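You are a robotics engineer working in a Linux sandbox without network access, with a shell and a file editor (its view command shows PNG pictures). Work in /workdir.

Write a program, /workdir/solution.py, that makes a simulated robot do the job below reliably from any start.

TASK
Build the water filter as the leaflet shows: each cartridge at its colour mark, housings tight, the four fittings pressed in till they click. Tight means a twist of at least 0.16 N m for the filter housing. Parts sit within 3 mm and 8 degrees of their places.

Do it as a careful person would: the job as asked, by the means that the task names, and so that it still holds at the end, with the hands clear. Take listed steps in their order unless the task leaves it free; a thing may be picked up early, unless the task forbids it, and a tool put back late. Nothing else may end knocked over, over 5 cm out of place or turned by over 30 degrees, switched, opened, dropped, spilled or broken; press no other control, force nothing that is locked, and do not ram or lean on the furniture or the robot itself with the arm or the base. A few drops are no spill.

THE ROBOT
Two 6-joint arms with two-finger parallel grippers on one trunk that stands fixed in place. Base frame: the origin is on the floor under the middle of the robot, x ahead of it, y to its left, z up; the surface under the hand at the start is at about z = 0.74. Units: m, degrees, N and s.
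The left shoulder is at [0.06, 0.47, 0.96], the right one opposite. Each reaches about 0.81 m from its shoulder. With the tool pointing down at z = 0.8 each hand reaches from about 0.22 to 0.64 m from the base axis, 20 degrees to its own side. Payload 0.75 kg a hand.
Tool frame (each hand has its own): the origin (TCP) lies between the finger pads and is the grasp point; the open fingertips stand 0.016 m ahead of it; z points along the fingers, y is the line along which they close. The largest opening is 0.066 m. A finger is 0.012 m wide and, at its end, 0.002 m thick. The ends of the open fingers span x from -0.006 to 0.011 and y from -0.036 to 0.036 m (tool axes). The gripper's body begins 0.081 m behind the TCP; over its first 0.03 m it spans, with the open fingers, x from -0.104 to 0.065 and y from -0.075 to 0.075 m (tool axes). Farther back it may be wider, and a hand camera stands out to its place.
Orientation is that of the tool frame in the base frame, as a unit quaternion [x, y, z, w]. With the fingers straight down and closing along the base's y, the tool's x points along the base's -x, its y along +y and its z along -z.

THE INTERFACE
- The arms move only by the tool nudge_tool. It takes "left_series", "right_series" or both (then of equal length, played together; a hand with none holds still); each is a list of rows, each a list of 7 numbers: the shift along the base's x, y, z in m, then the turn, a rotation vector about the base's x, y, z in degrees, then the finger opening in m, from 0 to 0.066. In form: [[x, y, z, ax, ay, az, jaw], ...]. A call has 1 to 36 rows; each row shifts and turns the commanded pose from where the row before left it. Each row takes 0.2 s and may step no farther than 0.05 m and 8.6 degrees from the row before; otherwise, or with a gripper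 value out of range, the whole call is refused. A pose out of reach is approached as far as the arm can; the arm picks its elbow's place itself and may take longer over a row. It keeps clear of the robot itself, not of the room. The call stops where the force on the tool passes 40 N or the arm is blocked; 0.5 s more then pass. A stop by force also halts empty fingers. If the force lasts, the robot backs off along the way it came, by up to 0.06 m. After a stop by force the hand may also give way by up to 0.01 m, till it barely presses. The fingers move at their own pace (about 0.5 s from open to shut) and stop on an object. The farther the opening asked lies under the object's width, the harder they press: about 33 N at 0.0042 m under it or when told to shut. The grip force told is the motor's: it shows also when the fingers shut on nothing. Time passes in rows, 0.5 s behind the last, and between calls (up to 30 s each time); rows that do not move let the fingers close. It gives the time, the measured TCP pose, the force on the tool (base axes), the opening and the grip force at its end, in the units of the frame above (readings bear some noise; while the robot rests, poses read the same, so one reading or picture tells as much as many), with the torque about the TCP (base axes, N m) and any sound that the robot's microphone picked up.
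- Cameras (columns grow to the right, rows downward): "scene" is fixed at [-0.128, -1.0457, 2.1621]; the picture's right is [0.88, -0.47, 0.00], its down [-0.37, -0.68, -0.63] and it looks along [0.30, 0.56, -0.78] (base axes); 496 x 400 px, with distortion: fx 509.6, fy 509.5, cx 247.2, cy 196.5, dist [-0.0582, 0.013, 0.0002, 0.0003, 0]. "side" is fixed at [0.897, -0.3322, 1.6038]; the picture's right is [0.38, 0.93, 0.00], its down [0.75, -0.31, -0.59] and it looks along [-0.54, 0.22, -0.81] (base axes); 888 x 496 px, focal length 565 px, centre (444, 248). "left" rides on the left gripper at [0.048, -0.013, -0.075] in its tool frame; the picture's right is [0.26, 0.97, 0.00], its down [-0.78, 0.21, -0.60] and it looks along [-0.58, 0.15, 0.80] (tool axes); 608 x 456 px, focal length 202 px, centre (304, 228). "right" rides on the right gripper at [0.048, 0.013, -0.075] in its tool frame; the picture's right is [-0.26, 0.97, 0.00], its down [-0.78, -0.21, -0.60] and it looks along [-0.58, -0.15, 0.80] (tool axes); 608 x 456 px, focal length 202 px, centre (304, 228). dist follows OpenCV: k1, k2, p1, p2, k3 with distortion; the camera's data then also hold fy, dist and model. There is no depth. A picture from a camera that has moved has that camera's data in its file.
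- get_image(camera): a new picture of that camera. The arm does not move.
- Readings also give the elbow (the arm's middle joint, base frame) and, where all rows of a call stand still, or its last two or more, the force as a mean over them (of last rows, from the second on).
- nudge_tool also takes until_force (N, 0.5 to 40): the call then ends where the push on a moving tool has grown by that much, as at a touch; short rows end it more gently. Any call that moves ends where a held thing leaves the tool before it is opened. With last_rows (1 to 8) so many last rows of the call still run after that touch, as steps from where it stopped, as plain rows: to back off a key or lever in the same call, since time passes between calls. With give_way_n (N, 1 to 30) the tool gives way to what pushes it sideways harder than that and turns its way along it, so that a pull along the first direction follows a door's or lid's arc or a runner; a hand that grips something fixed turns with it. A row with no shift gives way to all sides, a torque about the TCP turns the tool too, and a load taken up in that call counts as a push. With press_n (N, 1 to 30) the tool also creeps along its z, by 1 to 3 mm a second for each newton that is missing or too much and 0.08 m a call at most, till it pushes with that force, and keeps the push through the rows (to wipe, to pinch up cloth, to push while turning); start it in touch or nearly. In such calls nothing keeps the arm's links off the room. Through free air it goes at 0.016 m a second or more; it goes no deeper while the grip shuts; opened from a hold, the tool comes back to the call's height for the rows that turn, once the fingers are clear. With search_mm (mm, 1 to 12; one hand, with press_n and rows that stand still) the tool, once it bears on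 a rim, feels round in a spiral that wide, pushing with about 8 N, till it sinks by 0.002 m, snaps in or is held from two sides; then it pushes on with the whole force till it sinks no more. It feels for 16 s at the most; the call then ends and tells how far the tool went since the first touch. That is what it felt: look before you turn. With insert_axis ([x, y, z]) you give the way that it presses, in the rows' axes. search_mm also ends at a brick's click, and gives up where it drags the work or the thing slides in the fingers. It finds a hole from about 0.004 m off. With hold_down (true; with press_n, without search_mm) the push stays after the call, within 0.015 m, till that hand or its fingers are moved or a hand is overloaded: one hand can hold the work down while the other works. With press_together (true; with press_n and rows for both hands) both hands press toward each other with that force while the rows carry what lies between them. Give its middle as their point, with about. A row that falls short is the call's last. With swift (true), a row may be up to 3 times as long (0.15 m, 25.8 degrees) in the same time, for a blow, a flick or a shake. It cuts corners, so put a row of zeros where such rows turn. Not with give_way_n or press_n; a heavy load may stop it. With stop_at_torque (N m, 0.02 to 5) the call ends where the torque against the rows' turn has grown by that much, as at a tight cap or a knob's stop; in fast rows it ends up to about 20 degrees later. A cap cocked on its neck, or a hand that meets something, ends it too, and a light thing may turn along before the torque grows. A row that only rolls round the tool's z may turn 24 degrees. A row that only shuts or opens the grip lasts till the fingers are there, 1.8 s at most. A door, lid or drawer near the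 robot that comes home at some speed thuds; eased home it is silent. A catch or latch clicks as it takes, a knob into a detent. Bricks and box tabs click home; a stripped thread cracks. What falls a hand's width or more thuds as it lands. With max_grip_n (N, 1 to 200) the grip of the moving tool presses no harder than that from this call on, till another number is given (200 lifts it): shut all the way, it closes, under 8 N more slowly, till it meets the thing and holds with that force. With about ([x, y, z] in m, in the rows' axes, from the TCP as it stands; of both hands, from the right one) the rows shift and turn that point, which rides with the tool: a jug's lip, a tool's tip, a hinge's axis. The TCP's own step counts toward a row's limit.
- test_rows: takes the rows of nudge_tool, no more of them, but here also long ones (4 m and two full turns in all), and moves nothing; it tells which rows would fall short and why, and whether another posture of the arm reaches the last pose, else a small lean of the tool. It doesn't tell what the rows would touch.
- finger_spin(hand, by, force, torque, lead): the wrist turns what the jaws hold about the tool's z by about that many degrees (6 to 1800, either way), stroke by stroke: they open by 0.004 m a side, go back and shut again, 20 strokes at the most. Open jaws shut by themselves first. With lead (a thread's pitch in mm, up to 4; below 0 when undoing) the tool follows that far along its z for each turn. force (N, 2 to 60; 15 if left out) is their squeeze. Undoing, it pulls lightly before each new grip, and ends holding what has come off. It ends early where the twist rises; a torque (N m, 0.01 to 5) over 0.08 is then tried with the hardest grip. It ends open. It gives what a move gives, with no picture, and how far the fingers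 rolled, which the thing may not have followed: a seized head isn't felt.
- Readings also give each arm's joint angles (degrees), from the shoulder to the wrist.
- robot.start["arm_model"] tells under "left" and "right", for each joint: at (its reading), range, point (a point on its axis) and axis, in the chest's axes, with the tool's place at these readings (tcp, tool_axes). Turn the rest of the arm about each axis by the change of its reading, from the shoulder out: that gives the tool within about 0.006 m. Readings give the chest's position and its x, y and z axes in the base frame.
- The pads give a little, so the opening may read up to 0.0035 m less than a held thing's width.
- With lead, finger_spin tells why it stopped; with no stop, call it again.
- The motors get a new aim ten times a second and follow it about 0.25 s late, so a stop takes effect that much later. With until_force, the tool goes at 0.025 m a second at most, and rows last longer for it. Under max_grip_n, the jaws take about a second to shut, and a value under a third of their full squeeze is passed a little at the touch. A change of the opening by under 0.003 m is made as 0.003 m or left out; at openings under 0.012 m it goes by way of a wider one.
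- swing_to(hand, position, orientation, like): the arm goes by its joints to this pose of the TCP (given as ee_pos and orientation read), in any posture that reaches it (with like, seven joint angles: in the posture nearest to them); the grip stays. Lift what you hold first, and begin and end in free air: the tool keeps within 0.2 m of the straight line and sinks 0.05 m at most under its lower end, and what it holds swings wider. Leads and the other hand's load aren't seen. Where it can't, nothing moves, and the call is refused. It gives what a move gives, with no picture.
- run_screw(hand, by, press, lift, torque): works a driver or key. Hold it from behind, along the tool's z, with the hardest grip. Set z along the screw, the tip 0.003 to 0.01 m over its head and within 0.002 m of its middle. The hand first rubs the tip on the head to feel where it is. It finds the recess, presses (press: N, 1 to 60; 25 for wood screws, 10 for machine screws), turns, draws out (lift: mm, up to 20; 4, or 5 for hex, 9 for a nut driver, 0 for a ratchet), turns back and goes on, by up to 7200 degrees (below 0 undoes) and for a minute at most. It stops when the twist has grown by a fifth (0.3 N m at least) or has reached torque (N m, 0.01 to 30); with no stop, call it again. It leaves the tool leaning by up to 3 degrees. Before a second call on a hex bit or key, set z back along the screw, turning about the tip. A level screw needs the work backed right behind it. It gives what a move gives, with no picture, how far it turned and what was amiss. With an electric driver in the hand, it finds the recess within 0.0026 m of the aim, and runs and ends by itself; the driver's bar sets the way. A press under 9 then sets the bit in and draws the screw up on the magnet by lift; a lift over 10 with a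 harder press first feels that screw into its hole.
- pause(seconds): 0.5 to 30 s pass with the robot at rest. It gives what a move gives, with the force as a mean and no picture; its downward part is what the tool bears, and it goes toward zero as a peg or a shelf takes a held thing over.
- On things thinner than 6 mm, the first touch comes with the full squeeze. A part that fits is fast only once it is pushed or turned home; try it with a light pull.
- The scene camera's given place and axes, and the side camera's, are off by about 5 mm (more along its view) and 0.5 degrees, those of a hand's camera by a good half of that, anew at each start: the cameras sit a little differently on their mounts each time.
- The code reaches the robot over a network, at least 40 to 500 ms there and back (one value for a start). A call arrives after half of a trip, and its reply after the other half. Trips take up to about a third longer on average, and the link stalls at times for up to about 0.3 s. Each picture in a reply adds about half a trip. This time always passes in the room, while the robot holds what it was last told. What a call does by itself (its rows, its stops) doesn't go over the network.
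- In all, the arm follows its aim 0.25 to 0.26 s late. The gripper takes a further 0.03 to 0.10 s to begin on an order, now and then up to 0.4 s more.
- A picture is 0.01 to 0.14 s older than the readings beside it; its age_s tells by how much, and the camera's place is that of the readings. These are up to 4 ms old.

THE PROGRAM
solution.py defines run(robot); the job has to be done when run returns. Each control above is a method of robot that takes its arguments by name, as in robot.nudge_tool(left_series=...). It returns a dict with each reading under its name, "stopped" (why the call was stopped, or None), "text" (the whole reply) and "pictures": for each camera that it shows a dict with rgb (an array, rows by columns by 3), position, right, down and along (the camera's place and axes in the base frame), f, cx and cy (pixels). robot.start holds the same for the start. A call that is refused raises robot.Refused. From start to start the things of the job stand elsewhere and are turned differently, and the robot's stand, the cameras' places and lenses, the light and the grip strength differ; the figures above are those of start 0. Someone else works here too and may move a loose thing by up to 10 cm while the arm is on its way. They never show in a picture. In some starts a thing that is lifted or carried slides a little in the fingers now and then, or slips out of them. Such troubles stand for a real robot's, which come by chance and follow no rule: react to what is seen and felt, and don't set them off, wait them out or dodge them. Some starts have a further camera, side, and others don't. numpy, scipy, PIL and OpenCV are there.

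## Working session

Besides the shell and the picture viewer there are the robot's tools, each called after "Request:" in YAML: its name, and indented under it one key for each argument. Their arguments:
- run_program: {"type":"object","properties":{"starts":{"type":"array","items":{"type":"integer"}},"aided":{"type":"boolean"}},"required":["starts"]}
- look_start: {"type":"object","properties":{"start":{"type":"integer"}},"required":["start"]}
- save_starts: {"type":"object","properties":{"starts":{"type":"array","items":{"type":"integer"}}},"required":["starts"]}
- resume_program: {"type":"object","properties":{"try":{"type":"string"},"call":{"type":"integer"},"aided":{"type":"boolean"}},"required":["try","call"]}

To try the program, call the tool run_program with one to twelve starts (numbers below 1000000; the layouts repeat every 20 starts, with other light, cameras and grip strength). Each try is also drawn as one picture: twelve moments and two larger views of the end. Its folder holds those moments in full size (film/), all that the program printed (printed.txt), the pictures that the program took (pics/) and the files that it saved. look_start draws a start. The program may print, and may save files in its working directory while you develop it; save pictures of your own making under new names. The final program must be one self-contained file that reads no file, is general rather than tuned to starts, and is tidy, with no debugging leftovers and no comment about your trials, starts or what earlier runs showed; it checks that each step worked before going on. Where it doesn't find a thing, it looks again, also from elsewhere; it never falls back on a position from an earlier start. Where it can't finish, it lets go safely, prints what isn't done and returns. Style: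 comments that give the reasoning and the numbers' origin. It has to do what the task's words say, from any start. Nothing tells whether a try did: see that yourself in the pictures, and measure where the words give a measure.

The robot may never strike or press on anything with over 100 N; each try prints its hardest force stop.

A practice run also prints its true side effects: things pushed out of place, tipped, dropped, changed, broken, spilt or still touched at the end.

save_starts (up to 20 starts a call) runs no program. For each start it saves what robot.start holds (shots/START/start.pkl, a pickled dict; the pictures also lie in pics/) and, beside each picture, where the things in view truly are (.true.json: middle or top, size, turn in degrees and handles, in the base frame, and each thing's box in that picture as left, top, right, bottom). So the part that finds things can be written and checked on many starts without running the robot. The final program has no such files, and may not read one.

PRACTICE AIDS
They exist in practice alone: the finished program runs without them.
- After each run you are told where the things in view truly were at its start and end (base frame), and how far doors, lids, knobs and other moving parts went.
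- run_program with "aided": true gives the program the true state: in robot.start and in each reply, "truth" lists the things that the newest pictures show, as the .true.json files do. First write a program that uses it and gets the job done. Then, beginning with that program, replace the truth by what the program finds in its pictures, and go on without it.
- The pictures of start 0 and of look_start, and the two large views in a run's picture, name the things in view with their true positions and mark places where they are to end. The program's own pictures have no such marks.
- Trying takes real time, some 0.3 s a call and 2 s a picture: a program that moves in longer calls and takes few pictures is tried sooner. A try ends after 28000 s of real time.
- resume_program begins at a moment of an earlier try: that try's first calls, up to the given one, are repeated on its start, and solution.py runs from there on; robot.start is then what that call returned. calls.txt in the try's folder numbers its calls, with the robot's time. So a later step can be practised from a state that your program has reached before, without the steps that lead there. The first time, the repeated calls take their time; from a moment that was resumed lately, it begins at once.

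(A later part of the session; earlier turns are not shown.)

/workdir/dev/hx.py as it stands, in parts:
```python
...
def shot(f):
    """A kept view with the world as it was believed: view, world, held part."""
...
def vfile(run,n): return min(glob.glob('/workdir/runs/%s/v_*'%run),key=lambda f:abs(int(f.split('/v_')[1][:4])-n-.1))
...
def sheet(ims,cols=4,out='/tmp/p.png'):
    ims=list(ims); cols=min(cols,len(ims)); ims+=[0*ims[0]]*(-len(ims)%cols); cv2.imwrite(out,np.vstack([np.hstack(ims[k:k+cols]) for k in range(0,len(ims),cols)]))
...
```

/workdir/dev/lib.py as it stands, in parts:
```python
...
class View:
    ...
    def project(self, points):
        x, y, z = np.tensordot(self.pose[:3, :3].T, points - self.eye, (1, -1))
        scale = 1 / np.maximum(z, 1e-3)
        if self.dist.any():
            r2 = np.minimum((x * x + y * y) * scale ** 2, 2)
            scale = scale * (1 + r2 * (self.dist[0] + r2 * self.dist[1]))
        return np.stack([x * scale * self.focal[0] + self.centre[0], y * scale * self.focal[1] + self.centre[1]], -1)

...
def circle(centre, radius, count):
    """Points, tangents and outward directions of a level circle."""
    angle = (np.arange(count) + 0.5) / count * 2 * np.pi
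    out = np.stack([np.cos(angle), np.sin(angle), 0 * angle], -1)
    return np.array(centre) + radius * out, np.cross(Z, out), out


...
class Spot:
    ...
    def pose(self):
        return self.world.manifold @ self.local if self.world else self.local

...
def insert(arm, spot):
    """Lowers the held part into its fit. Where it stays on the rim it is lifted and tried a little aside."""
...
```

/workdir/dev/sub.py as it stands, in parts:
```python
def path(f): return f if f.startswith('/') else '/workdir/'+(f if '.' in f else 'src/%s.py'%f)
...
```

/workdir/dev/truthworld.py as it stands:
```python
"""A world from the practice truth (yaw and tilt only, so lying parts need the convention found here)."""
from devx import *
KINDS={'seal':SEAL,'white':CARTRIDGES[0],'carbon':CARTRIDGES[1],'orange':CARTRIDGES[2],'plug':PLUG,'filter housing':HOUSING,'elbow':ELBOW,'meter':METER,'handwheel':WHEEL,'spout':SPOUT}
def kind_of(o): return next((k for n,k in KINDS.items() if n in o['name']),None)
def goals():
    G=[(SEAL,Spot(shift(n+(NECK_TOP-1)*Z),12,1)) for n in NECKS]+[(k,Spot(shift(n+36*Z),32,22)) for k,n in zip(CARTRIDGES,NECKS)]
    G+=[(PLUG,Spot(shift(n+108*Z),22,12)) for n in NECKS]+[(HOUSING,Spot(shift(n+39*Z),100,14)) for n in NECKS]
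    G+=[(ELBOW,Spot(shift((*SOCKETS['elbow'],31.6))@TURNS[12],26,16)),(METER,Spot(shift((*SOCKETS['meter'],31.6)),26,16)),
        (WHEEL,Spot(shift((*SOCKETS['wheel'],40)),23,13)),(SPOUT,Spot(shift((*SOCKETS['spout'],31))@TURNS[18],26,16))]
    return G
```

```bash
cd /workdir; cat dev/endtab.py; ls runs | cut -d_ -f1 | uniq -c | tail -8; for f in runs/03[0-4]_start*/log.txt; do if grep -q 'STEP spo' $f; then echo "$(echo $f | cut -d/ -f2): $(sed -n '/STEP spo/,/DONE spo/p' $f | grep -v 'seek' | grep -o 'hunted\|confirm\|hold w[0-9.]* lean [0-9]*\|inhand\|push [0-9.]*\|let go\|snap\| y-\?[0-9]*/-\?[0-9]*' | tr '\n' ' ' | sed 's/  */ /g; s/push /p/g; s/inhand/ih/g; s/hold /H/g; s/let go/LG/g' | cut -c1-420)"; fi; done
```

```text
from hx import *
for d in sorted(sum([glob.glob('/workdir/runs/%s_start*'%r) for r in sys.argv[1:]],[])):
    R=recs(d.split('/')[-1]); last={}
    if 'DONE spo14' not in open(d+'/log.txt').read(): continue
    H={}
    for r in R:
        if 'truth' in r[2]:
            for o in things(r[2]): last[o['name']]=o
            c={tuple(o['centre']) for o in things(r[2]) if o['name']=='filter housing'}
            if len(c)==3: H=sorted(c,key=lambda c:c[1])
    m=-np.arctan2(H[2][0]-H[0][0],H[2][1]-H[0][1])/DEG
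    print(d.split('/')[-1],'manifold %.1f'%m,*['%s %.0f t%d'%(n.split()[1],last[n]['yaw']+90-m,last[n]['tilt']) for n in ('chrome spout','inlet elbow','flow meter')])
      1 027
      3 028
     12 029
     12 030
     12 031
     12 032
     12 033
     12 034
030_start21: confirm y-90/-89 Hw15.2 lean 45 y-90/-89 ih y-18/-25 p1.5 y-19/-26 ih y-18/-25 p1.5 y-19/-26 p1.5 y-19/-26 p1.5 y-19/-25 p1.5 y-19/-25 ih y-19/-25 ih y-19/-25 p1.5 y-19/-25 ih y-19/-25 p1 y-19/-26 LG 
030_start22: hunted y-90/-90 confirm y-90/-90 Hw8.1 lean 44 y-88/-90 ih y-89/-90 ih y-89/-90 p1.5 y-88/-90 ih y-88/-90 p1.5 y-87/-90 ih y-87/-90 p5 y-87/-90 p12 y-87/-91 p18 y-87/-90 p24 y-87/-91 snap p30 y-87/-91 p15.0 y-87/-91 LG 
030_start26: hunted y-90/-89 confirm y-90/-89 Hw6.7 lean 46 y-89/-89 ih y-89/-89 ih y-89/-89 p1.5 y-90/-90 ih y-90/-90 
030_start27: hunted y-8/1 confirm y-8/1 Hw6.8 lean 46 y-8/1 ih y-10/1 ih y-102/-90 p1.5 y-102/-90 ih y-102/-90 p5 y-102/-90 p12 y-102/-90 p18 y-102/-90 snap p24 y-102/-90 p12.0 y-102/-90 LG 
030_start32: hunted y-90/-90 confirm y-90/-90 Hw8.6 lean 27 y-90/-90 ih y-90/-90 ih y-89/-90 p1.5 y-89/-90 ih y-89/-90 p5 y-89/-90 p12 y-89/-90 snap p18 y-89/-90 p9.0 y-89/-90 LG 
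030_start36: hunted y-90/-90 confirm y-90/-90 Hw6.6 lean 44 y-89/-90 ih y-89/-90 ih y-88/-88 p1.5 y-88/-88 ih y-88/-88 p1.5 y-88/-88 ih y-88/-88 p5 y-88/-88 p12 y-88/-89 p18 y-88/-89 snap p24 y-88/-88 p12.0 y-88/-89 y-88/-89 y-88/-83 y-88/-89 LG 
031_start41: confirm y-90/-90 Hw8.6 lean 45 y-89/-90 ih y-86/-89 ih y-86/-90 p1.5 y-86/-90 ih y-86/-90 p1.5 y-86/-90 p1.5 y-86/-90 ih y-86/-90 p5 y-86/-90 p12 y-86/-90 p18 y-86/-90 snap p24 y-86/-91 LG 
031_start46: hunted y-90/-90 confirm y-90/-90 Hw8.7 lean 45 y-90/-90 ih y-90/-90 ih y-89/-90 p1.5 y-90/-90 ih y-90/-90 p5 y-90/-90 p12 y-90/-90 snap p18 y-90/-90 LG 
031_start47: confirm y-9/-11 Hw8.9 lean 45 y-9/-11 ih y-9/-11 ih y-89/-90 p1.5 y-89/-90 ih y-89/-90 p5 y-88/-90 p12 y-88/-90 p18 y-88/-90 snap p24 y-88/-90 LG 
031_start55: confirm y-47/-49 Hw8.6 lean 45 y-46/-49 ih y-46/-49 ih y-87/-90 p1.5 y-87/-90 ih y-87/-90 p5 y-87/-90 p12 y-87/-90 p18 y-87/-90 snap p24 y-87/-90 LG 
031_start56: confirm y-90/-89 Hw8.6 lean 44 y-87/-89 ih y-87/-89 ih y-88/-90 p1.5 y-88/-90 ih y-88/-90 p5 y-88/-90 p12 y-88/-90 p18 y-88/-90 snap p24 y-88/-90 LG 
031_start57: confirm y-69/-41 
032_start63: hunted y-86/-86 confirm y-86/-86 Hw8.6 lean 61 y-87/-86 Hw8.7 lean 61 y-83/-86 ih y-83/-86 ih y-87/-90 p1.5 y-87/-90 Hw8.6 lean 58 y-87/-92 ih y-87/-92 p1 y-86/-90 LG hunted y-86/-88 confirm y-86/-88 Hw8.6 lean 45 y-86/-88 ih y-86/-88 p1.5 y-89/-90 ih y-89/-90 p5 y-89/-90 p12 y-89/-90 p18 y-89/-91 snap p24 y-89/-90 LG 
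032_start64: hunted y-87/-88 confirm y-87/-88 Hw8.7 lean 45 y-87/-88 ih y-87/-87 ih y-89/-89 p1.5 y-89/-89 ih y-89/-89 p5 y-89/-90 p12 y-89/-90 snap p18 y-89/-90 LG 
032_start70: hunted y-82/-82 confirm y-82/-82 Hw8.5 lean 61 y-82/-82 Hw8.8 lean 60 y-79/-83 ih y-79/-83 ih y-86/-90 p1.5 y-87/-90 ih y-87/-90 p1 y-86/-90 LG hunted y-89/-83 confirm y-89/-83 Hw0.0 lean 60 y-89/-83 LG hunted y-89/-83 confirm y-89/-83 Hw0.0 lean 60 y-89/-83 LG 
032_start72: hunted y-87/-87 confirm y-87/-87 Hw8.6 lean 45 y-83/-87 ih y-83/-87 ih y-87/-91 p1.5 y-87/-91 ih y-87/-91 p5 y-87/-91 p12 y-87/-91 snap p18 y-87/-91 LG 
032_start74: hunted y-87/-88 confirm y-87/-88 Hw8.6 lean 45 y-87/-88 ih y-87/-88 ih y-89/-90 p1.5 y-89/-90 ih y-89/-90 p5 y-90/-91 p12 y-90/-90 snap p18 y-90/-91 LG 
032_start76: hunted y-84/-83 confirm y-84/-83 Hw8.3 lean 60 y-83/-83 ih y-83/-83 ih y-89/-89 p1.5 y-89/-89 ih y-89/-89 p5 y-89/-89 p12 y-89/-89 p18 y-89/-89 p24 y-89/-89 snap p30 y-89/-89 LG 
033_start80: hunted y-81/-82 confirm y-81/-82 Hw7.5 lean 61 y-80/-82 ih y-78/-82 ih y-86/-90 p1.5 y-86/-90 ih y-85/-90 p1.5 y-85/-90 ih y-85/-90 p5 y-85/-90 p12 y-85/-90 snap p18 y-85/-90 LG 
033_start81: confirm y-85/-90 Hw8.7 lean 45 y-83/-90 ih y-83/-90 ih y-83/-90 p1.5 y-83/-90 ih y-83/-90 p5 y-83/-90 p12 y-83/-90 p18 y-83/-91 snap p24 y-83/-90 LG 
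033_start85: hunted y-86/-86 confirm y-86/-86 Hw8.7 lean 45 y-85/-86 ih y-85/-85 ih y-88/-89 p1.5 y-88/-89 ih y-88/-89 p5 y-88/-89 p12 y-88/-89 snap p18 y-88/-89 LG 
033_start99: hunted y-92/-91 confirm y-92/-91 Hw8.7 lean 61 y-92/-91 ih y-90/-91 ih y-88/-89 p1.5 y-89/-89 ih y-89/-89 p1.5 y-89/-89 p1.5 y-88/-89 p1.5 y-88/-89 p1.5 y-88/-89 ih y-89/-89 p1.5 y-88/-89 ih y-88/-89 p5 y-89/-90 p12 y-89/-89 p18 y-89/-89 p24 y-89/-90 snap p30 y-89/-90 LG 
034_start100: hunted y-90/-89 confirm y-90/-89 Hw8.6 lean 43 y-90/-89 ih y-90/-89 ih y-99/-99 p1.5 y-99/-99 ih y-99/-99 p5 y-100/-99 p12 y-100/-99 p18 y-100/-99 snap p24 y-100/-100 LG LG LG LG y-100/-99 
034_start101: hunted y-90/-90 confirm y-90/-90 Hw8.6 lean 45 y-90/-90 ih y-90/-90 ih y-81/-81 p1.5 y-81/-81 ih y-81/-81 p5 y-81/-81 p12 y-81/-81 snap p18 y-81/-81 LG LG LG LG y-81/-81 
034_start102: hunted y-90/-90 confirm y-90/-90 Hw8.6 lean 44 y-89/-90 ih y-89/-90 ih y-98/-99 p1.5 y-98/-99 ih y-98/-99 p5 y-98/-99 p12 y-98/-99 p18 y-98/-99 snap p24 y-98/-99 LG LG LG LG y-99/-99 
034_start104: hunted y-90/-90 confirm y-90/-90 Hw8.7 lean 44 y-90/-90 ih y-90/-90 ih y-99/-99 p1.5 y-99/-99 ih y-99/-99 p5 y-99/-99 p12 y-99/-99 p18 y-99/-99 snap p24 y-99/-99 LG LG LG LG y-99/-99 
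```

```bash
cd /workdir; echo "--- 118"; cut -c1-170 runs/034_start118/log.txt | head -120 | grep -v push | head -90
```

```text
--- 118
#79 t242   hunted meter q0.59 [245.8 -302.3 18.2] T-B[0.7 -0.2 -0.2] t0/0 y-164/-74
#87 t265   hunted spout q0.91 [190.4 -338.9 70.8] T-B[0.0 -1.5 0.2] t4/4 y-90/-89
#87 t265 stock ora1.44 plu1.33 plu1.06 plu1.19 hou1.15 hou1.01 hou0.98 bla1.12 sea1.17 sea1.02 sea1.00 whi1.32 han1.20 elb1.26 met0.59 spo0.91 ['whi', 'bla', 'ora']
#87 t265 CHECKPOINT 0
#87 t265 STEP sea0 [-0.1 -87.9 14.3] tilt 0 wall 772
#87 t265  route seal 4.1 right row 3  
#89 t279   confirm True 0.88 moved [0.7 1.0 0.2] T-B[-0.2 -1.5 -0.5] t0/1
#91 t283   hold w3.4 lean 46 T-B[0.1 -2.8 0.5] t3/1
#93 t285   inhand 0.69/0.69/0.70 at [-0.0 -89.0 38.7] moved [0.5 -1.9 2.0] T-B[-0.3 -0.3 -0.7] t3/4 w3.4
#93 t285  route seal 2.7 right row 3  
#95 t290   inhand 0.60/0.61/0.61 at [188.8 32.4 72.4] moved [-0.0 0.7 -1.2] T-B[-0.4 -0.9 0.6] t1/1 w3.4
#96 t292   SPOIL
#98 t296   inhand 0.56/0.58/0.59 at [191.4 24.4 65.9] moved [-0.1 -0.2 0.1] T-B[0.1 -1.0 1.3] t17/18 w3.4
#102 t305   let go
#103 t305    seek 1 q0.86 [188.7 25.5 51.3] T-B[2.8 0.0 0.7] t24/20
#108 t321    seek 2 q1.16 [-8.8 345.6 18.2] T-B[9.2 -258.1 -4.2] t0/37
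#108 t321   hunted seal q1.16 [-8.8 345.6 18.2] T-B[9.2 -258.1 -4.2] t0/37
#108 t321  route seal 3.4 left row 3  
#110 t331   confirm False -0.11 moved [0.0 0.0 0.0] T-B[9.2 -258.1 -4.2] t0/37
#112 t335   hold w0.0 lean 9 T-B[9.3 -258.5 -4.2] t0/37
#113 t338   let go
#113 t338 TROUBLE the seal does not come with the hand
#113 t338  recover
#115 t340 STEP sea0 [-8.9 346.1 18.2] tilt 37 wall 973
#119 t346    seek 2 q0.28 [138.9 5.8 50.4] T-B[52.5 19.8 1.6] t24/34
#119 t346    seek 2 q0.03 [172.4 27.7 50.2] T-B[19.0 -2.2 1.8] t24/34
#121 t353    seek 3 q0.37 [89.9 -48.1 49.9] T-B[-89.4 47.7 -35.9] t0/34
#125 t365    seek 5 q0.54 [83.4 119.5 44.9] T-B[-83.0 -31.9 -30.9] t0/34
#125 t365    seek 3 q0.28 [188.4 28.5 35.4] T-B[3.0 -2.9 16.6] t24/0
#127 t375    seek 6 q0.47 [83.2 120.1 44.9] T-B[-82.7 -32.6 -30.9] t0/34
#131 t384    seek 8 q0.42 [192.3 24.6 51.3] T-B[-0.9 1.0 0.7] t24/20
#131 t384    seek 4 q0.28 [188.4 28.5 35.4] T-B[3.0 -2.9 16.6] t24/0
#131 t384    seek 8 q0.14 [-28.4 97.0 29.5] T-B[28.9 -9.4 -15.5] t0/38
#135 t398    seek 10 q0.42 [192.3 24.6 51.3] T-B[-0.9 1.0 0.7] t24/20
#135 t398    seek 4 q0.28 [188.4 28.5 35.4] T-B[3.0 -2.9 16.6] t24/0
#135 t398    seek 10 q0.09 [51.2 -283.3 19.0] T-B[-50.8 282.9 -5.0] t0/34
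#141 t424    seek 12 q0.42 [192.3 24.6 51.3] T-B[-0.9 0.9 0.7] t24/20
#141 t424    seek 4 q0.28 [188.4 28.5 35.4] T-B[3.0 -2.9 16.6] t24/0
#141 t424    seek 12 q0.45 [190.8 25.5 50.6] T-B[0.6 0.1 1.4] t24/26
#145 t436    seek 14 q0.60 [191.0 25.5 51.6] T-B[0.5 0.0 0.4] t24/24
#145 t436    seek 4 q0.28 [188.4 28.5 35.4] T-B[3.0 -2.9 16.6] t24/0
#145 t436    seek 14 q0.81 [-0.1 -0.5 14.1] T-B[0.5 0.1 -0.1] t0/0
#149 t449    seek 16 q0.70 [190.8 25.5 51.7] T-B[0.6 0.0 0.3] t24/24
#149 t449   hunted seal q0.70 [190.8 25.5 51.7] T-B[0.6 0.0 0.3] t24/24
#149 t449   TAMP q0.70 [1.7 -2.1 20.3] T-B[0.6 0.0 0.3] t24/24
#154 t474   tamped right lean 45 align 1.00 T-B[-1.4 1.0 -0.7] t14/24
#159 t490    seek 2 q0.67 [189.3 26.9 51.3] T-B[0.2 -0.3 -0.3] t14/14
#159 t490    seek 2 q0.67 [189.3 26.9 51.3] T-B[0.2 -0.3 -0.3] t14/14
#159 t490   hunted seal q0.67 [189.3 26.9 51.3] T-B[0.2 -0.3 -0.3] t14/14
#159 t490   TAMP q0.67 [0.4 -0.6 19.9] T-B[0.2 -0.3 -0.3] t14/14
#167 t519   tamped right lean 45 align 0.97 T-B[0.2 0.7 -15.3] t0/14
#172 t535    seek 2 q0.71 [189.5 27.8 35.4] T-B[-0.1 -0.3 0.6] t0/0
#172 t535    seek 2 q0.71 [189.5 27.8 35.4] T-B[-0.1 -0.3 0.6] t0/0
#172 t535   hunted seal q0.71 [189.5 27.8 35.4] T-B[-0.1 -0.3 0.6] t0/0
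#172 t535   bedded q0.71 [0.4 0.4 0.0 0.0 0.0 2.9] T-B[-0.1 -0.3 0.6] t0/0 slip [-0.1 -0.3 0.0]
#172 t535 DONE sea0 in 270
#172 t535 CHECKPOINT 1
#172 t535 STEP sea1 [-0.0 87.7 14.0] tilt 0 wall 1395
#172 t535  route seal 3.7 left row 3  
#175 t550   confirm True 0.73 moved [0.9 -0.7 0.1] T-B[-0.4 0.6 -0.1] t0/0
#177 t554   hold w3.4 lean 45 T-B[-3.5 2.0 5.9] t13/0
#179 t556   inhand 0.37/0.37/0.61 at [-1.6 87.3 40.7] moved [-2.0 -0.5 5.1] T-B[-0.8 1.7 0.4] t12/7 w3.4
#179 t556  route seal 2.9 left row 3  
#181 t560   inhand 0.36/0.63/0.63 at [188.9 117.5 70.3] moved [-0.9 -0.0 -0.2] T-B[0.6 1.0 -0.3] t4/1 w3.4
#183 t564   inhand 0.31/0.64/0.63 at [188.0 113.3 67.5] moved [-0.5 0.1 -0.3] T-B[0.8 0.4 -0.3] t16/18 w3.4
#188 t578   let go
#189 t578    seek 1 q0.63 [188.4 114.8 35.4] T-B[1.0 0.7 0.6] t0/0
#189 t578   bedded q0.63 [-0.5 -0.1 -0.0 0.0 0.0 -0.5] T-B[1.0 0.7 0.6] t0/0 slip [-0.3 -0.8 0.0]
#189 t578 DONE sea1 in 44
#189 t578 CHECKPOINT 2
#189 t578 STEP sea2 [-0.0 0.6 14.1] tilt 0 wall 1523
#189 t578  route seal 3.7 right row 3  
#192 t594   confirm True 0.78 moved [1.1 -1.1 0.2] T-B[-0.6 0.0 -0.3] t0/0
#194 t598   hold w3.0 lean 46 T-B[-1.5 -0.6 0.7] t2/0
#196 t600   inhand 0.62/0.62/0.64 at [-0.1 -3.4 38.2] moved [-1.6 -0.6 1.5] T-B[-0.2 0.8 -0.2] t3/4 w3.0
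#196 t600  route seal 1.9 right row 3  
#199 t613   inhand 0.59/0.60/0.60 at [187.5 -61.6 69.0] moved [-0.6 -0.3 -1.0] T-B[-0.2 0.2 1.0] t2/2 w3.0
#199 t613   SPOIL
#201 t616   inhand 0.56/0.58/0.58 at [190.3 -63.2 66.8] moved [-0.0 -0.1 -0.2] T-B[0.2 -0.5 1.4] t17/18 w3.0
#207 t628   let go
#208 t628    seek 1 q0.79 [189.8 -60.2 51.2] T-B[0.7 -0.2 -0.2] t16/20
#210 t634 LATE
#210 t634 END cpu 136 wall 1655
```

```bash
cd /workdir; echo "--- 117"; sed -n '/STEP elb/,$p' runs/034_start117/log.txt | cut -c1-170; head -5 runs/034_start117/log.txt | cut -c1-250; echo "--- 111";  sed -n '1,/SPOIL/p' runs/034_start111/log.txt | cut -c1-190
```

```text
--- 117
#143 t473 STEP elb12 [254.6 -310.0 4.3] tilt 100 wall 1418
#143 t473 TROUBLE no room to grasp the elbow
#143 t473  make room for elbow
#152 t516    seek 4 q0.85 [190.4 -338.9 70.8] T-B[0.0 -1.5 0.2] t4/4 y-90/-89
#152 t516   hunted spout q0.85 [190.4 -338.9 70.8] T-B[0.0 -1.5 0.2] t4/4 y-90/-89
#152 t516  route spout 2.0 right row 157  
#154 t529   confirm True 0.40 moved [0.0 0.0 0.0] T-B[0.0 -1.5 0.2] t4/4 y-90/-89
#157 t536   hold w8.8 lean 44 T-B[0.9 -2.1 1.2] t4/4 y-90/-89
#162 t546   inhand - at [188.7 -306.2 22.3] moved [0.1 0.0 0.0] T-B[-0.3 -1.0 0.9] t6/4 y-87/-90 w8.8
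#162 t546  route spout 0.8 right row 157  
#164 t552   inhand - at [204.1 -132.1 59.6] moved [0.1 -0.0 -0.0] T-B[0.3 -1.8 0.3] t5/0 y-35/-37 w8.8
#167 t559   push 1.5 err [1.9 1.9 8.0 0.6 -0.7 0.0] T-B[1.8 -1.0 -0.1] t1/1 y-36/-37 Fz7.7 
#169 t561   inhand - at [202.6 -132.0 45.9] moved [0.0 0.0 0.0] T-B[1.1 -1.3 0.3] t1/0 y-36/-38 w8.8
#170 t564 LATE
#170 t564 END cpu 99 wall 1650
#63 t231   hunted elbow q0.93 [254.6 -310.0 4.3] T-B[-0.2 -0.5 -0.3] t99/100 y18/38
#63 t231 stock ora1.41 plu1.15 plu0.83 plu0.72 hou0.97 hou0.91 hou0.79 bla1.04 sea1.02 sea0.97 sea0.86 whi1.26 han1.14 elb0.93 met0.87 spo0.72 ['whi', 'bla', 'ora']
#63 t231 CHECKPOINT 0
#63 t231 STEP sea0 [-0.2 87.9 14.2] tilt 0 wall 646
#63 t231  route seal 3.4 left row 3  
--- 111
#40 t85 stock ora1.01 plu1.40 plu1.36 plu1.34 hou0.88 hou0.94 hou0.92 bla1.11 sea1.09 sea0.93 sea0.92 whi1.26 han1.05 elb1.14 met0.76 spo0.70 ['whi', 'bla', 'ora']
#40 t85 CHECKPOINT 0
#40 t85 STEP sea0 [-0.0 -88.2 14.3] tilt 0 wall 307
#40 t85  route seal 4.3 right row 3  
#42 t122   confirm True 0.75 moved [1.2 -0.8 0.1] T-B[-0.7 0.6 -0.4] t0/0
#42 t122   GONE meter T-B[0.6 0.3 -0.5] t0/0 y-129/-38
#46 t132   hunted meter q0.97 [-37.3 -151.7 18.1] T-B[-0.2 0.2 -0.1] t0/0 y-129/-40
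#46 t132  route seal 4.2 right row 3  
#48 t140   confirm True 0.73 moved [0.2 0.1 0.2] T-B[-0.9 0.5 -0.6] t0/1
#50 t143   hold w3.2 lean 46 T-B[-2.1 0.2 0.4] t3/1
#52 t145   inhand 0.54/0.54/0.56 at [-0.2 -89.4 37.8] moved [-1.9 -0.2 1.4] T-B[-0.2 0.7 -0.8] t3/4 w3.2
#52 t145  route seal 2.3 right row 3  
#55 t158   inhand 0.51/0.52/0.52 at [188.3 28.3 70.5] moved [-0.7 0.5 -1.4] T-B[-1.0 -0.6 1.5] t1/3 w3.2
#55 t158   SPOIL
```

```bash
cd /workdir; sed -n '/STEP elb/,$p' runs/034_start104/log.txt | cut -c1-170 | head -90
```

```text
#113 t327 STEP elb12 [125.4 -215.4 8.2] tilt 90 wall 986
#113 t327  route elbow 19.4 right row 226 [([219, -347, 8], 90), ([130, 72, 33], 0)] 
#115 t332   confirm True 0.94 moved [0.1 -0.0 0.1] T-B[0.0 -0.1 -0.3] t90/90 y72/-29
#121 t342   hold w31.9 lean 15 T-B[-0.3 -1.0 -0.3] t90/90 y-10/-29
#123 t344   inhand 0.55/0.55/0.56 at [124.7 -193.8 34.6] moved [-0.1 -0.8 -0.1] T-B[0.5 -0.6 -0.5] t90/90 y-9/-30 w31.9
#123 t344  route elbow 15.2 right row 178 [([219, -347, 8], 90), ([128, 70, 33], 0)] 
#125 t349   inhand 0.61/0.62/0.63 at [221.6 -347.5 37.3] moved [-0.1 0.2 -0.1] T-B[0.2 -0.4 -0.1] t90/90 y-67/-78 w31.9
#126 t352   push 1 err [-1.1 0.1 -0.1 0.3 0.1 -0.1] T-B[0.5 -0.2 0.1] t89/90 y-61/-79 Fz5.0 
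#127 t355   let go
#127 t355  route elbow 11.7 right row 159 [([128, 70, 33], 0)] 
#129 t362   confirm True 0.94 moved [-1.7 0.6 0.1] T-B[1.1 -0.6 -0.1] t90/90 y26/-79
#131 t366   hold w32.3 lean 15 T-B[2.4 0.8 3.9] t90/90 y101/-79
#133 t368   inhand 0.50/0.50/0.57 at [219.2 -350.4 35.8] moved [1.7 0.6 1.3] T-B[0.8 0.1 2.3] t90/90 y99/-80 w32.3
#133 t368  route elbow 8.1 right row 111 [([127, 69, 33], 0)] 
#135 t376   LOW share 0.48
#135 t376   inhand 0.31/0.33/0.33 at [126.1 68.6 57.5] moved [0.6 0.3 -0.6] T-B[-0.6 -4.0 -0.9] t1/0 y-95/161 w32.3
#137 t379   push 1.5 err [0.6 2.0 6.9 1.1 -0.4 0.2] T-B[-1.1 -3.7 -1.2] t2/1 y-95/161 Fz7.3 
#139 t381   LOW share 0.40
#139 t381   inhand 0.29/0.34/0.35 at [128.0 69.9 48.6] moved [0.2 -0.1 -0.2] T-B[-0.4 -4.1 -1.1] t2/0 y-95/160 w32.3
#141 t384   push 1.5 err [0.2 2.0 7.4 1.0 -0.6 0.6] T-B[-1.1 -4.4 -0.6] t2/1 y-95/161 Fz6.7 
#146 t392   push 1.5 err [-0.4 1.9 7.8 0.8 -0.6 0.5] T-B[-0.8 -3.9 -1.0] t1/1 y-95/161 Fz5.7 
#151 t400   push 1.5 err [0.0 2.4 7.4 0.9 -0.8 0.5] T-B[-1.2 -4.2 -0.7] t1/1 y-95/161 Fz7.2 
#156 t407   push 1.5 err [0.8 1.3 6.0 1.0 -0.4 -0.0] T-B[-0.8 -4.1 -0.2] t1/1 y-96/160 Fz5.0 
#158 t409   LOW share 0.42
#158 t409   inhand 0.30/0.35/0.35 at [124.3 70.0 48.5] moved [-0.1 -0.3 -0.1] T-B[-0.9 -3.4 -1.0] t0/0 y-96/160 w32.3
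#160 t412   push 1.5 err [1.5 1.9 7.5 0.8 -0.4 0.3] T-B[-1.0 -4.4 -0.7] t1/1 y-96/160 Fz6.9 
#165 t420   push 1.5 err [0.8 1.9 6.4 1.2 -0.6 0.1] T-B[-1.5 -3.7 -0.7] t1/1 y-96/160 Fz6.5 
#169 t426   push 1.5 err [0.0 2.0 7.4 0.9 -0.8 0.5] T-B[-1.0 -4.5 -0.6] t1/1 y-95/160 Fz7.4 
#174 t434   push 1.5 err [1.2 2.6 7.6 1.1 -0.2 0.0] T-B[-1.4 -4.1 -0.8] t0/1 y-96/160 Fz6.8 
#176 t436   LOW share 0.41
#176 t436   inhand 0.30/0.33/0.33 at [128.0 71.4 48.6] moved [-0.1 -0.1 0.2] T-B[-0.4 -3.7 -0.1] t1/0 y-96/160 w32.3
#180 t442   push 1.5 err [0.2 0.2 6.4 0.7 -0.2 -0.2] T-B[-1.4 -4.4 -0.6] t0/1 y-96/160 Fz5.8 
#182 t446   push 1.5 err [1.4 1.8 7.6 0.8 -0.3 0.1] T-B[-0.9 -4.3 -0.9] t0/1 y-96/160 Fz7.4 
#184 t449   push 1.5 err [0.5 1.8 7.5 1.0 -0.5 0.2] T-B[-1.4 -4.1 -0.8] t0/1 y-96/160 Fz8.0 
#186 t453   push 1.5 err [0.8 1.8 7.6 1.0 -0.4 0.4] T-B[-1.3 -4.4 -0.8] t2/1 y-96/160 Fz7.2 
#188 t454   LOW share 0.41
#188 t454   inhand 0.25/0.31/0.32 at [124.6 68.3 48.8] moved [0.1 -0.6 -0.2] T-B[-1.1 -3.8 -0.2] t3/0 y-96/160 w32.3
#190 t458   push 1.5 err [-0.0 1.9 7.5 1.0 -0.4 0.4] T-B[-1.1 -4.3 0.2] t1/1 y-96/160 Fz6.9 
#195 t466   push 1.5 err [-0.0 2.0 6.0 1.0 -0.2 -0.0] T-B[-1.0 -3.3 -0.2] t2/1 y-96/160 Fz6.5 
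#197 t469   push 1.5 err [1.5 0.6 7.6 0.6 -0.3 -0.2] T-B[-1.5 -3.9 0.2] t2/1 y-96/159 Fz4.8 
#202 t477   push 1.5 err [0.6 1.5 7.6 0.7 -0.1 -0.1] T-B[-1.4 -3.6 0.2] t2/1 y-96/160 Fz6.7 
#204 t479   LOW share 0.41
#204 t479   inhand 0.28/0.27/0.32 at [129.0 72.5 51.5] moved [-0.2 0.6 0.2] T-B[-0.5 -4.7 -0.0] t2/1 y-96/160 w32.3
#208 t486   push 1.5 err [-0.2 0.2 0.6 0.0 0.1 0.2] T-B[-0.5 -4.1 -0.7] t2/0 y-96/160 Fz3.3 
#209 t486   LOW share 0.40
#209 t486   inhand 0.13/0.22/0.23 at [129.9 73.8 41.2] moved [0.0 0.0 -0.0] T-B[-0.5 -4.1 -0.7] t2/0 y-96/160 w32.3
#210 t488   push 1 err [2.8 2.1 7.6 1.1 -0.3 0.1] T-B[-0.9 -4.2 -0.2] t1/1 y-96/160 Fz2.9 
#211 t491   let go
#211 t491  route elbow 1.8 left row 25  
#214 t502   LOW share 0.45
#214 t502   confirm True 0.48 moved [1.7 -0.2 -1.2] T-B[0.2 0.4 1.7] t3/3 y-100/170
#214 t502  route elbow 1.9 left row 25  
#216 t505   LOW share 0.44
#216 t505   confirm True 0.53 moved [-0.4 -0.2 -0.5] T-B[0.6 0.5 2.2] t3/5 y-100/170
#218 t509   hold w14.4 lean 5 T-B[1.5 0.2 2.2] t3/5 y-99/170
#220 t511   inhand 0.48/0.48/0.50 at [128.9 70.1 56.5] moved [0.5 -0.1 0.7] T-B[0.6 -0.6 1.1] t3/4 y-99/170 w14.4
#220 t511  route elbow 0.6 left row 25  
#222 t514   inhand 0.50/0.52/0.53 at [128.2 70.3 58.5] moved [-0.2 -0.2 0.1] T-B[0.8 0.2 1.1] t1/0 y-89/180 w14.4
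#224 t518   push 1.5 err [0.0 -0.4 -0.1 -0.2 -0.0 0.1] T-B[1.7 -0.6 1.0] t1/0 y-89/180 Fz2.6 
#225 t518   inhand 0.49/0.52/0.54 at [128.5 71.1 40.6] moved [0.2 0.0 0.1] T-B[1.4 -0.7 0.9] t1/0 y-89/180 w14.4
#226 t520   push 5 err [-0.1 -0.4 0.4 0.0 -0.2 -0.1] T-B[0.6 -0.8 1.6] t1/0 y-89/180 Fz9.0 
#226 t520 LATE
#226 t520 END cpu 67 wall 1657
```

```bash
cd /workdir; cat src/g_sight.py
```

```text
# ------------------------------------------------------------- finding things
SIGHT = 520.0                                                          # a hand camera's useful range


def find_board(views):
    """The robot's base in the work frame, to about 15 mm, and the share of all green that the board explains."""
    def level(x, y, z):
        return np.stack(np.broadcast_arrays(np.arange(*x, 5.0)[:, None], np.arange(*y, 5.0), z), -1)

    table, patch, green = level((0, 1000), (-900, 900), 740 - TABLE), level((-140, 350), (-500, 500), 0), 0
    for view in views:
        r, g, b = np.moveaxis(sample(cv2.GaussianBlur(view.image, (0, 0), 1), view.project(table)), -1, 0)
        green = green + np.float32(view.shows(table) & (g > 1.06 * r + 0.01) & (g > 1.1 * b + 0.01))
    fits = []
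    for yaw in range(-20, 21):
        local = spin(turn(Z, -yaw * DEG), patch)
        bare = np.float32((slab(local, BOARD, 0, 1) < 0) & (slab(local, MANIFOLD, 24.5, 1) > 0))
        score = cv2.matchTemplate(green, cv2.GaussianBlur(bare, (0, 0), 2), cv2.TM_CCORR)
        origin = table[np.unravel_index(score.argmax(), score.shape)] - patch[0, 0]
        fits.append((invert(shift(origin) @ turn(Z, yaw * DEG)), score.max() / max(green.sum(), 1) - 2e-4 * yaw ** 2))
    return max(fits, key=lambda fit: fit[1])


def find_leaflet(world, views):
    """Places the leaflet, which stands close behind the work, by its white sheet's edges against the table."""
    width, height, _ = LEAFLET
    share = np.linspace(0.02, 0.98, 30)[:, None]
    edges = np.vstack([(share - 0.5) * width * Y, share * height / 2 * Z + width / 2 * Y, share * height / 2 * Z - width / 2 * Y])
    for span, widths in ((25, (8, 5, 3)), (10, (4, 2)), (4, (2, 1))):
        pose, rows = world.leaflet, []
        points, along, outward = carry(pose, edges), *(spin(pose, np.repeat(v, 30, 0)) for v in ([Y, Z, Z], [-Z, Y, -Y]))
        for view in views:
            seen = view.sees(points)
            if seen.any():
                pixels, normal, gain = view.across(points[seen], along[seen], outward[seen])
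                steps, tints = profiles(view.tints, pixels, normal, span)
                rows.append((*peaks(steps, gaussian_filter1d(tints[..., 0] - tints[..., 1], 1.5, axis=1, order=1) / 0.03),
                             np.c_[gain[:, :2], np.cross(points[seen] - place(pose), gain)[:, 2]]))
        x = align(*map(np.concatenate, zip(*rows)), np.zeros(3), np.diag([15, 15, 3 * DEG]) ** 2, widths, 500)[1]
        world.leaflet = moved(pose, (x[0], x[1], 0, 0, 0, x[2]))


def likeness(tints, colours):
    """How much tints look like colours, from 0 to 1."""
    miss = (tints - MEANS[colours]) / SPREADS[colours]
    return 1 / (1 + (dot(miss, miss) / 10) ** 2)


def balance(view, world, gain):
    """Gives the view its tints. The gain that it returns serves for a later view that shows too little board."""
    points = np.stack(np.broadcast_arrays(np.arange(-33, 245, 14.0)[:, None], np.arange(-410, 411, 14.0), 0), -1).reshape(-1, 3)
    points = points[(world.block(points, np.inf) > 3) & (norm(points - view.eye) < 500)]
    image = cv2.GaussianBlur(view.image, (0, 0), 0.6)
    colours = sample(image, view.project(points)[None])[0][view.sees(points, world)]
    colours = colours[colours[:, 1] > 1.08 * colours[:, ::2].max(1)]
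    if len(colours) > 20:
        gain = GREEN / np.median(colours, axis=0)
    logs = np.log(image * np.float32(gain) + 0.03)
    view.tints = np.dstack([logs[..., 0] - logs[..., 1], logs[..., 2] - logs[..., 1], logs.mean(2)])
    view.tints[image.min(2) > 0.88] = 0.02, -0.07, -0.05                # clipped: white, whatever the cast
    return gain


def backing(view, world, pixels):
    """The colour of the bare ground behind pixels."""
    ground = view.at_height(pixels, 0)
    deck = np.minimum(world.block(ground), world.block(view.at_height(pixels, DECK), np.inf)) < 0
    return np.select([deck, slab(ground, BOARD, 0, 1) < 0], [COLOURS.index('white'), COLOURS.index('board')], COLOURS.index('wood'))


def backdrop(view, world):
    """For every other pixel: where its ray meets the board's level, how unlike the bare ground it looks, its weight."""
    pixels = np.stack(np.meshgrid(*(np.arange(0, size, 2.0) for size in view.size)), -1)
    ground, sheet = view.at_height(pixels, 0), invert(world.leaflet)
    eye, local = carry(sheet, view.eye), carry(sheet, ground)
    through = eye + (local - eye) * (eye[0] / np.minimum(eye[0] - local[..., :1], -1e-3))
    leaflet = (local[..., 0] > -9) & (np.abs(through[..., 1]) < LEAFLET[0] / 2 + 4)
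    known = (ground[..., 0] > -62) & (norm(ground[..., :2]) < 700) & ~leaflet      # the table's front edge is at -70
    colours = backing(view, world, pixels)
    usual = likeness(view.tints[::2, ::2], colours)
    usual[(colours == COLOURS.index('wood')) & (view.image[::2, ::2, :2].min(2) > 0.96)] = 1       # glare
    usual[cv2.morphologyEx(np.uint8(colours), cv2.MORPH_GRADIENT, np.ones((3, 3))) > 0] = 1        # borders
    return np.float32(ground), np.float32((1 - usual) * known), np.float32(0.3 + 0.7 * known)


class Evidence:
    """What a view, at half its size, says for and against each colour of a part that is not among the known things."""

    def __init__(self, view, world, part):
        view.backdrop = view.backdrop or backdrop(view, world)
        self.view, (self.ground, unusual, weight) = view, view.backdrop
        covered = np.zeros(unusual.shape, np.uint8)
        for thing in world.riders + world.parts:
            if thing is not part and view.shows(thing.middle, -150):
                for piece in thing.shape.solid:
                    corners = view.project(carry(thing.pose, piece.hull)).clip(-2000, 2000) / 2
                    cv2.fillConvexPoly(covered, cv2.convexHull(corners.round().astype(np.int32)), 1)
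        centres, radii = view.fingers
        sizes = 0.6 * view.focal[0] * (radii + 2) / norm(centres - view.eye)
        for pixel, size in zip((view.project(centres) / 2).clip(-2000, 2000).astype(int).tolist(), sizes):
            cv2.circle(covered, pixel, int(size), 1, -1)
        self.bare = weight * (1 - cv2.dilate(covered, np.ones((2, 2), np.uint8)))
        self.colours = np.unique(part.shape.colours)
        like = np.dstack([likeness(view.tints[::2, ::2], colour) for colour in self.colours])
        self.pro, self.contra = like * (unusual * self.bare)[..., None], (1 - like) * self.bare[..., None]

    def weigh(self, shape, poses):
        """For each pose, the sum of the evidence and of its weight."""
        eyes = carry(invert(poses), self.view.eye) - shape.middle
        directions = (eyes @ DIRECTIONS.T).argmax(1)
        points, colours = (table[directions] for table in shape.probes)
        x, y = np.moveaxis((self.view.project(carry(poses, points)) / 2 + 0.5).clip(-1, 999).astype(int), -1, 0)
        inside = (x >= 0) & (y >= 0) & (x < self.bare.shape[1]) & (y < self.bare.shape[0])
        at = y * inside, x * inside, np.searchsorted(self.colours, np.arange(len(COLOURS)))[colours]
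        pro, contra, bare = self.pro[at] * inside, self.contra[at] * inside, self.bare[at[:2]] * inside
        weight = np.minimum(200 / norm(eyes), 1.3) ** 2 / SPOTS
        telling = TELLING[colours[:, :SPOTS]] / TELLING[colours[:, :SPOTS]].mean(1, keepdims=True)
        return weight * (dot(telling, (pro - contra)[:, :SPOTS]) - 1.8 * pro[:, SPOTS:].sum(1)), weight * dot(telling, bare[:, :SPOTS])


def colour_score(evidence, shape, poses):
    total, middles = np.zeros((2, len(poses))), carry(poses, shape.middle)
    for one in evidence:
        near = one.view.shows(middles, -30) & (norm(middles - one.view.eye) < SIGHT)
        total[:, near] += one.weigh(shape, poses[near])
    return total[0] / (total[1] + 0.25)


def guesses(world, evidence, kind, zone):
    """Likely resting poses in the zone: random ones that put a spot of the part on a pixel of its colour, then bred."""
    shape, rng, rests = kind.shape, world.rng, np.array([rest for rest, _ in kind.rests])

    def best(poses, count):
        scores = colour_score(evidence, shape, poses) - 9 * ~zone(carry(poses, shape.middle))
        marks, kept = carry(poses, kind.marks), []
        while len(kept) < count and scores.max(initial=-1) > -0.3:
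            kept.append(scores.argmax())
            twins = carry(poses[kept[-1]] @ kind.symmetry[::24], kind.marks)
            gaps = norm(marks[:, None] - twins).max(2).min(1)
            scores -= 9 * (gaps < 10) + 0.6 / count * (gaps < 3 * shape.radius)                # keeps them varied
        return poses[kept]

    poses = np.zeros((0, 4, 4))
    for one in evidence:
        for colour, pro in zip(one.colours, np.moveaxis(one.pro, 2, 0)):
            chance = np.float64(pro ** 2 * (pro > 0.3) * zone(one.ground, 100) * (norm(one.ground - one.view.eye) < SIGHT)).ravel()
            count = int(min(3 * chance.sum(), 6000 / len(evidence) ** 0.5 / len(one.colours)))
            if count:
                pixels = 2.0 * np.c_[np.unravel_index(rng.choice(len(chance), count, p=chance / chance.sum()), pro.shape)[::-1]]
                attitude = turn(Z, rng.uniform(0, 2 * np.pi, count)) @ rests[rng.integers(len(rests), size=count)]
                spots = spin(attitude, rng.choice(shape.skin[shape.colours == colour], (count, 1)))[:, 0]
                heights = spots[:, 2] - (attitude[:, 2, :3] @ shape.feet.T).min(1)
                heights += world.floor(one.view.at_height(pixels, heights))
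                poses = np.r_[poses, shift(one.view.at_height(pixels, heights) - spots) @ attitude]
    for count, size in ((60, 6), (30, 4), (16, 2.5), (12, 1.5)):
        poses = np.repeat(best(poses, count), 25, axis=0)
        if not len(poses):
            return poses
        steps = size * rng.standard_normal((len(poses), 3)) * (np.arange(len(poses)) % 25 > 0)[:, None]
        middles = carry(poses, shape.middle)
        poses = resting(world, shape, shift(middles + steps * [1, 1, 0]) @ turn(Z, steps[:, 2] * 2.5 * DEG) @ shift(-middles) @ poses)
    poses = best(poses, 8)
    scores = colour_score(evidence, shape, poses)
    return poses[scores > scores.max(initial=-1) - 0.25]


def doubt(frame, pose, shifts, turns):
    """The covariance of a pose that may have shifted along a frame's axes and turned (degrees) about them."""
    slope = block_diag(frame[:3, :3], frame[:3, :3])
    slope[:3, 3:] = np.cross(frame[:3, :3].T, place(pose) - place(frame)).T
    return slope @ np.diag(np.r_[shifts, np.array(turns) * DEG] ** 2) @ slope.T


def fit(world, views, part, prior, spread, sizes, creases=False):
    """Moves a pose till the part's outline lies on edges that have its colour inside; sizes are how far (mm) to look.

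    Gives the share of the outline that fits, the pose and its covariance.
    """
    pose, lenient = prior, [COLOURS.index('chrome'), COLOURS.index('clear')]
    for size in sizes:
        rows = []
        for view in views:
            points, along, outward, colours = part.shape.outline(carry(invert(pose), view.eye), creases)
            points = carry(pose, points)
            seen = view.sees(points, world, [part])
            if seen.sum() > 4:
                scale = view.focal[0] / norm(points[seen] - view.eye).mean()
                pixels, normal, gain = view.across(points[seen], spin(pose, along[seen]), spin(pose, outward[seen]))
                steps, values = profiles(view.image, pixels, normal, max(int(size * scale), 1) + 3)
                strength = norm(2 * gaussian_filter1d(np.sqrt(values), 1.5, axis=1, order=1)) / 0.04
                tints = profiles(view.tints, pixels, normal, steps[-1] + 2)[1]
                like = likeness(tints, colours[seen, None])
                gate = (0.15 + 0.85 * like[:, :-8]) * (1 - 0.4 * like[:, 8:])
                # Chrome and clear walls have no colour to go by, only the plain ground outside them.
                plain = likeness(tints[:, 8:], backing(view, world, pixels)[:, None])
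                gate = np.where(np.isin(colours[seen, None], lenient), 0.35 + 0.65 * plain, gate)
                gate[colours[seen] < 0] = 0.8
                found, weight = peaks(steps, strength, gate)
                unit_size = max(scale * size / 2.5, 1)
                rows.append((found / unit_size, weight, np.c_[gain, np.cross(points[seen] - place(pose), gain)] / unit_size))
        if not rows:
            return 0.0, prior, spread
        columns = [np.concatenate(column) for column in zip(*rows)]
        _, x, information, matched = align(*columns, difference(prior, pose), spread, (1.5, 1), 300 * (size > 4))
        pose = moved(pose, x)
    return matched.sum() / (len(matched) + 5), pose, np.linalg.inv(information / 3 + np.linalg.inv(spread))


def judge(world, evidence, part, guess, spread, sizes):
    """Fits a part near a guess. Gives (quality, pose, covariance); quality adds up its outline's fit and its colours'."""
    middle = carry(guess, part.shape.middle)
    views = sorted((one.view for one in evidence if one.view.shows(middle, -30)), key=lambda view: norm(view.eye - middle))[:5]
    _, pose, spread = fit(world, views, part, guess, spread, sizes)
    share = fit(world, views, part, pose, spread / 99, (1.8,), creases=True)[0]
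    overlap = -world.distance(carry(pose, part.shape.skin), without=[part], limit=0).min()
    return share + colour_score(evidence, part.shape, pose[None])[0] - 0.1 * max(overlap - 2.5, 0), pose, spread


def standing(world, holder, yaw):
    """The pose of a part whose stem is in a holder. It leans to its heavy side in the loose ones on the board."""
    return holder_spot(world, holder, yaw).pose @ about(8 * Z, Y, (0.5 if holder[2] else 4) * DEG)


def find(world, views, part, hints, zone=None):
    """The best judged of the hinted poses, and of those in which a part may rest in the zone or stand in a holder."""
    evidence, best = [Evidence(view, world, part) for view in views], (-1, part.pose, part.spread)
    if zone:
        hints = chain(hints, guesses(world, evidence, part.kind, zone),
                      [standing(world, holder, yaw) for holder in part.kind.holders
                       for yaw in TURNS[::1 if part.kind is SPOUT else 99] if zone(np.array(holder[:3]))])
    for guess in hints:
        # Mostly a part lies flat, which pins its height and tilt; it may also lean, as on the board's edge.
        for lean, handicap in ((0.2, 0), (6, 0.07)):
            spread = doubt(shift(carry(guess, part.shape.middle)), guess, (3, 3, lean / 2), (lean, lean, 8))
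            quality, pose, spread = judge(world, evidence, part, guess, spread, (6, 2.5, 1.2))
            if quality - handicap > best[0]:
                best = quality - handicap, pose, spread
            if quality > 1.2 or quality < best[0] - 0.4:
                break
    return best


def presence(world, view, part):
    """How well the part's outline fits where it is thought to be; nil if it fits clearly better a little way off."""
    evidence, scores = [Evidence(view, world, part)], []
    for reach, sizes in ((1, (5, 2.5, 1.2)), (10, (20, 10, 5, 2.5, 1.2))):
        spread = part.spread + doubt(shift(part.middle), part.pose, (reach, reach, 0.2), (0.5, 0.5, 1 + reach))
        share, pose, _ = fit(world, [view], part, part.pose, spread, sizes)
        scores.append(share + 0.2 * colour_score(evidence, part.shape, pose[None])[0])
    return scores[0] * (scores[0] > scores[1] - 0.15)


def read_dial(world, views, meter):
    """The turn about its axis that makes the arcs of the meter's scale fit; none if they are not to be read."""
    ring = circle((0, 0, 36.1), 10.7, 180)[0]
    angle = wrap(np.arctan2(ring[:, 1], ring[:, 0])) / DEG                # 0 is the dial's top
    arcs = np.select([np.abs(angle[:, None]) > 132, angle[:, None] > -30, angle[:, None] > -78],
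                     [(0, 0), (-0.5, -0.3), (0.1, -0.7)], (0.7, 0))      # tints: blank, green, yellow, red
    turned = np.stack([np.roll(arcs - arcs.mean(0), k, axis=0) for k in range(180)])
    # The dial's place is sought along with its turn: 1 mm off would read as 5 degrees.
    offsets = np.array(list(product(*[np.arange(-3, 3.1, 0.5)] * 2, [0])))
    points = ring * np.linspace((0.85, 0.85, 1), (1.15, 1.15, 1), 5)[:, None] + offsets[:, None, None]
    score, total = np.zeros(180), 1e-6
    for view in views:
        eye = carry(invert(meter.pose), view.eye) - 36 * Z
        seen = view.sees(carry(meter.pose, ring), world, [meter])
        if unit(eye)[2] > 0.3 and seen.mean() > 0.7:
            tints = sample(view.tints, view.project(carry(meter.pose, points.reshape(-1, 180, 3))))
            tints = tints.reshape(points.shape).mean(1)[..., :2]
            tints = (tints - tints[:, seen].mean(1, keepdims=True)) * seen[:, None]
            matches = np.tensordot(tints, turned, ((1, 2), (1, 2))) / np.linalg.norm(turned[0])
            best, weight = matches.max(1).argmax(), unit(eye)[2] * (200 / norm(eye)) ** 3
            score += weight * matches[best] / np.linalg.norm(tints[best])
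            total += weight
    legible = score.max() / total > 0.6
    meter.oriented |= legible
    return turn(Z, legible * (2 * score.argmax() - 1) * DEG)


def read_marks(world, views):
    """The kinds of cartridge for the necks, by the coloured squares on the manifold's front; None if unclear."""
    tints = []
    for neck in NECKS:
        square = carry(world.manifold, np.array([(MANIFOLD[0][0], neck[1] + 26 + y, 16.5 + z) for y in (-2, 2) for z in (-2, 2)]))
        sizes = np.array([np.ptp(view.project(square), axis=0).prod() * view.sees(square, world).all()
                          * (unit(square[0] - view.eye)[0] > 0.25) for view in views])
        best = [views[k] for k in np.argsort(-sizes)[:3] if sizes[k] > 0]
        if not best:
            return None
        tints.append(np.median([sample(view.tints, view.project(square)[None])[0].mean(0) for view in best], axis=0))
    red, blue, bright = np.array(tints).T
    orange = np.argmax(red - blue)
    black, white = sorted({0, 1, 2} - {orange}, key=lambda k: bright[k])
    if np.ptp(red - blue) < 0.4 or bright[white] - bright[black] < 0.3:
        return None
    return [CARTRIDGES[[white, black, orange].index(k)] for k in range(3)]
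```

```bash
cd /workdir; ls runs/034_start118/v_01[0-2]*; cat > /tmp/a.py <<'EOF'
import sys; sys.path.insert(0,'/workdir/dev')
from hx import *
ims=[]
for n in (105,108,117,119):
    v,W,_=shot(vfile('034_start118',n)); im=np.ascontiguousarray(v.rgb[...,::-1])
    for p,c in (((-8.8,345.6,18.2),(0,0,255)),((191,25.5,52),(0,255,0))):
        cv2.circle(im,tuple(v.project(np.array(p)).round().astype(int).tolist()),3,c,-1)
    ims.append(im); print(n,v.eye.round(),v.pose[:3,2].round(2))
sheet(ims,2)
EOF
python3 /tmp/a.py
```

```text
runs/034_start118/v_0103_sea0.pkl
runs/034_start118/v_0105_sea0.pkl
runs/034_start118/v_0108_sea0.pkl
runs/034_start118/v_0110_sea0.pkl
runs/034_start118/v_0117_sea0.pkl
runs/034_start118/v_0119_sea0.pkl
runs/034_start118/v_0121_sea0.pkl
runs/034_start118/v_0123_sea0.pkl
runs/034_start118/v_0125_sea0.pkl
runs/034_start118/v_0127_sea0.pkl
runs/034_start118/v_0129_sea0.pkl
105 [155. -57. 216.] [-0.18 -0.01 -0.98]
108 [155. 116. 222.] [-0.18  0.01 -0.98]
117 [-30. 351. 225.] [ 0.42 -0.41 -0.81]
119 [-81. 251. 191.] [ 0.76  0.18 -0.62]
```

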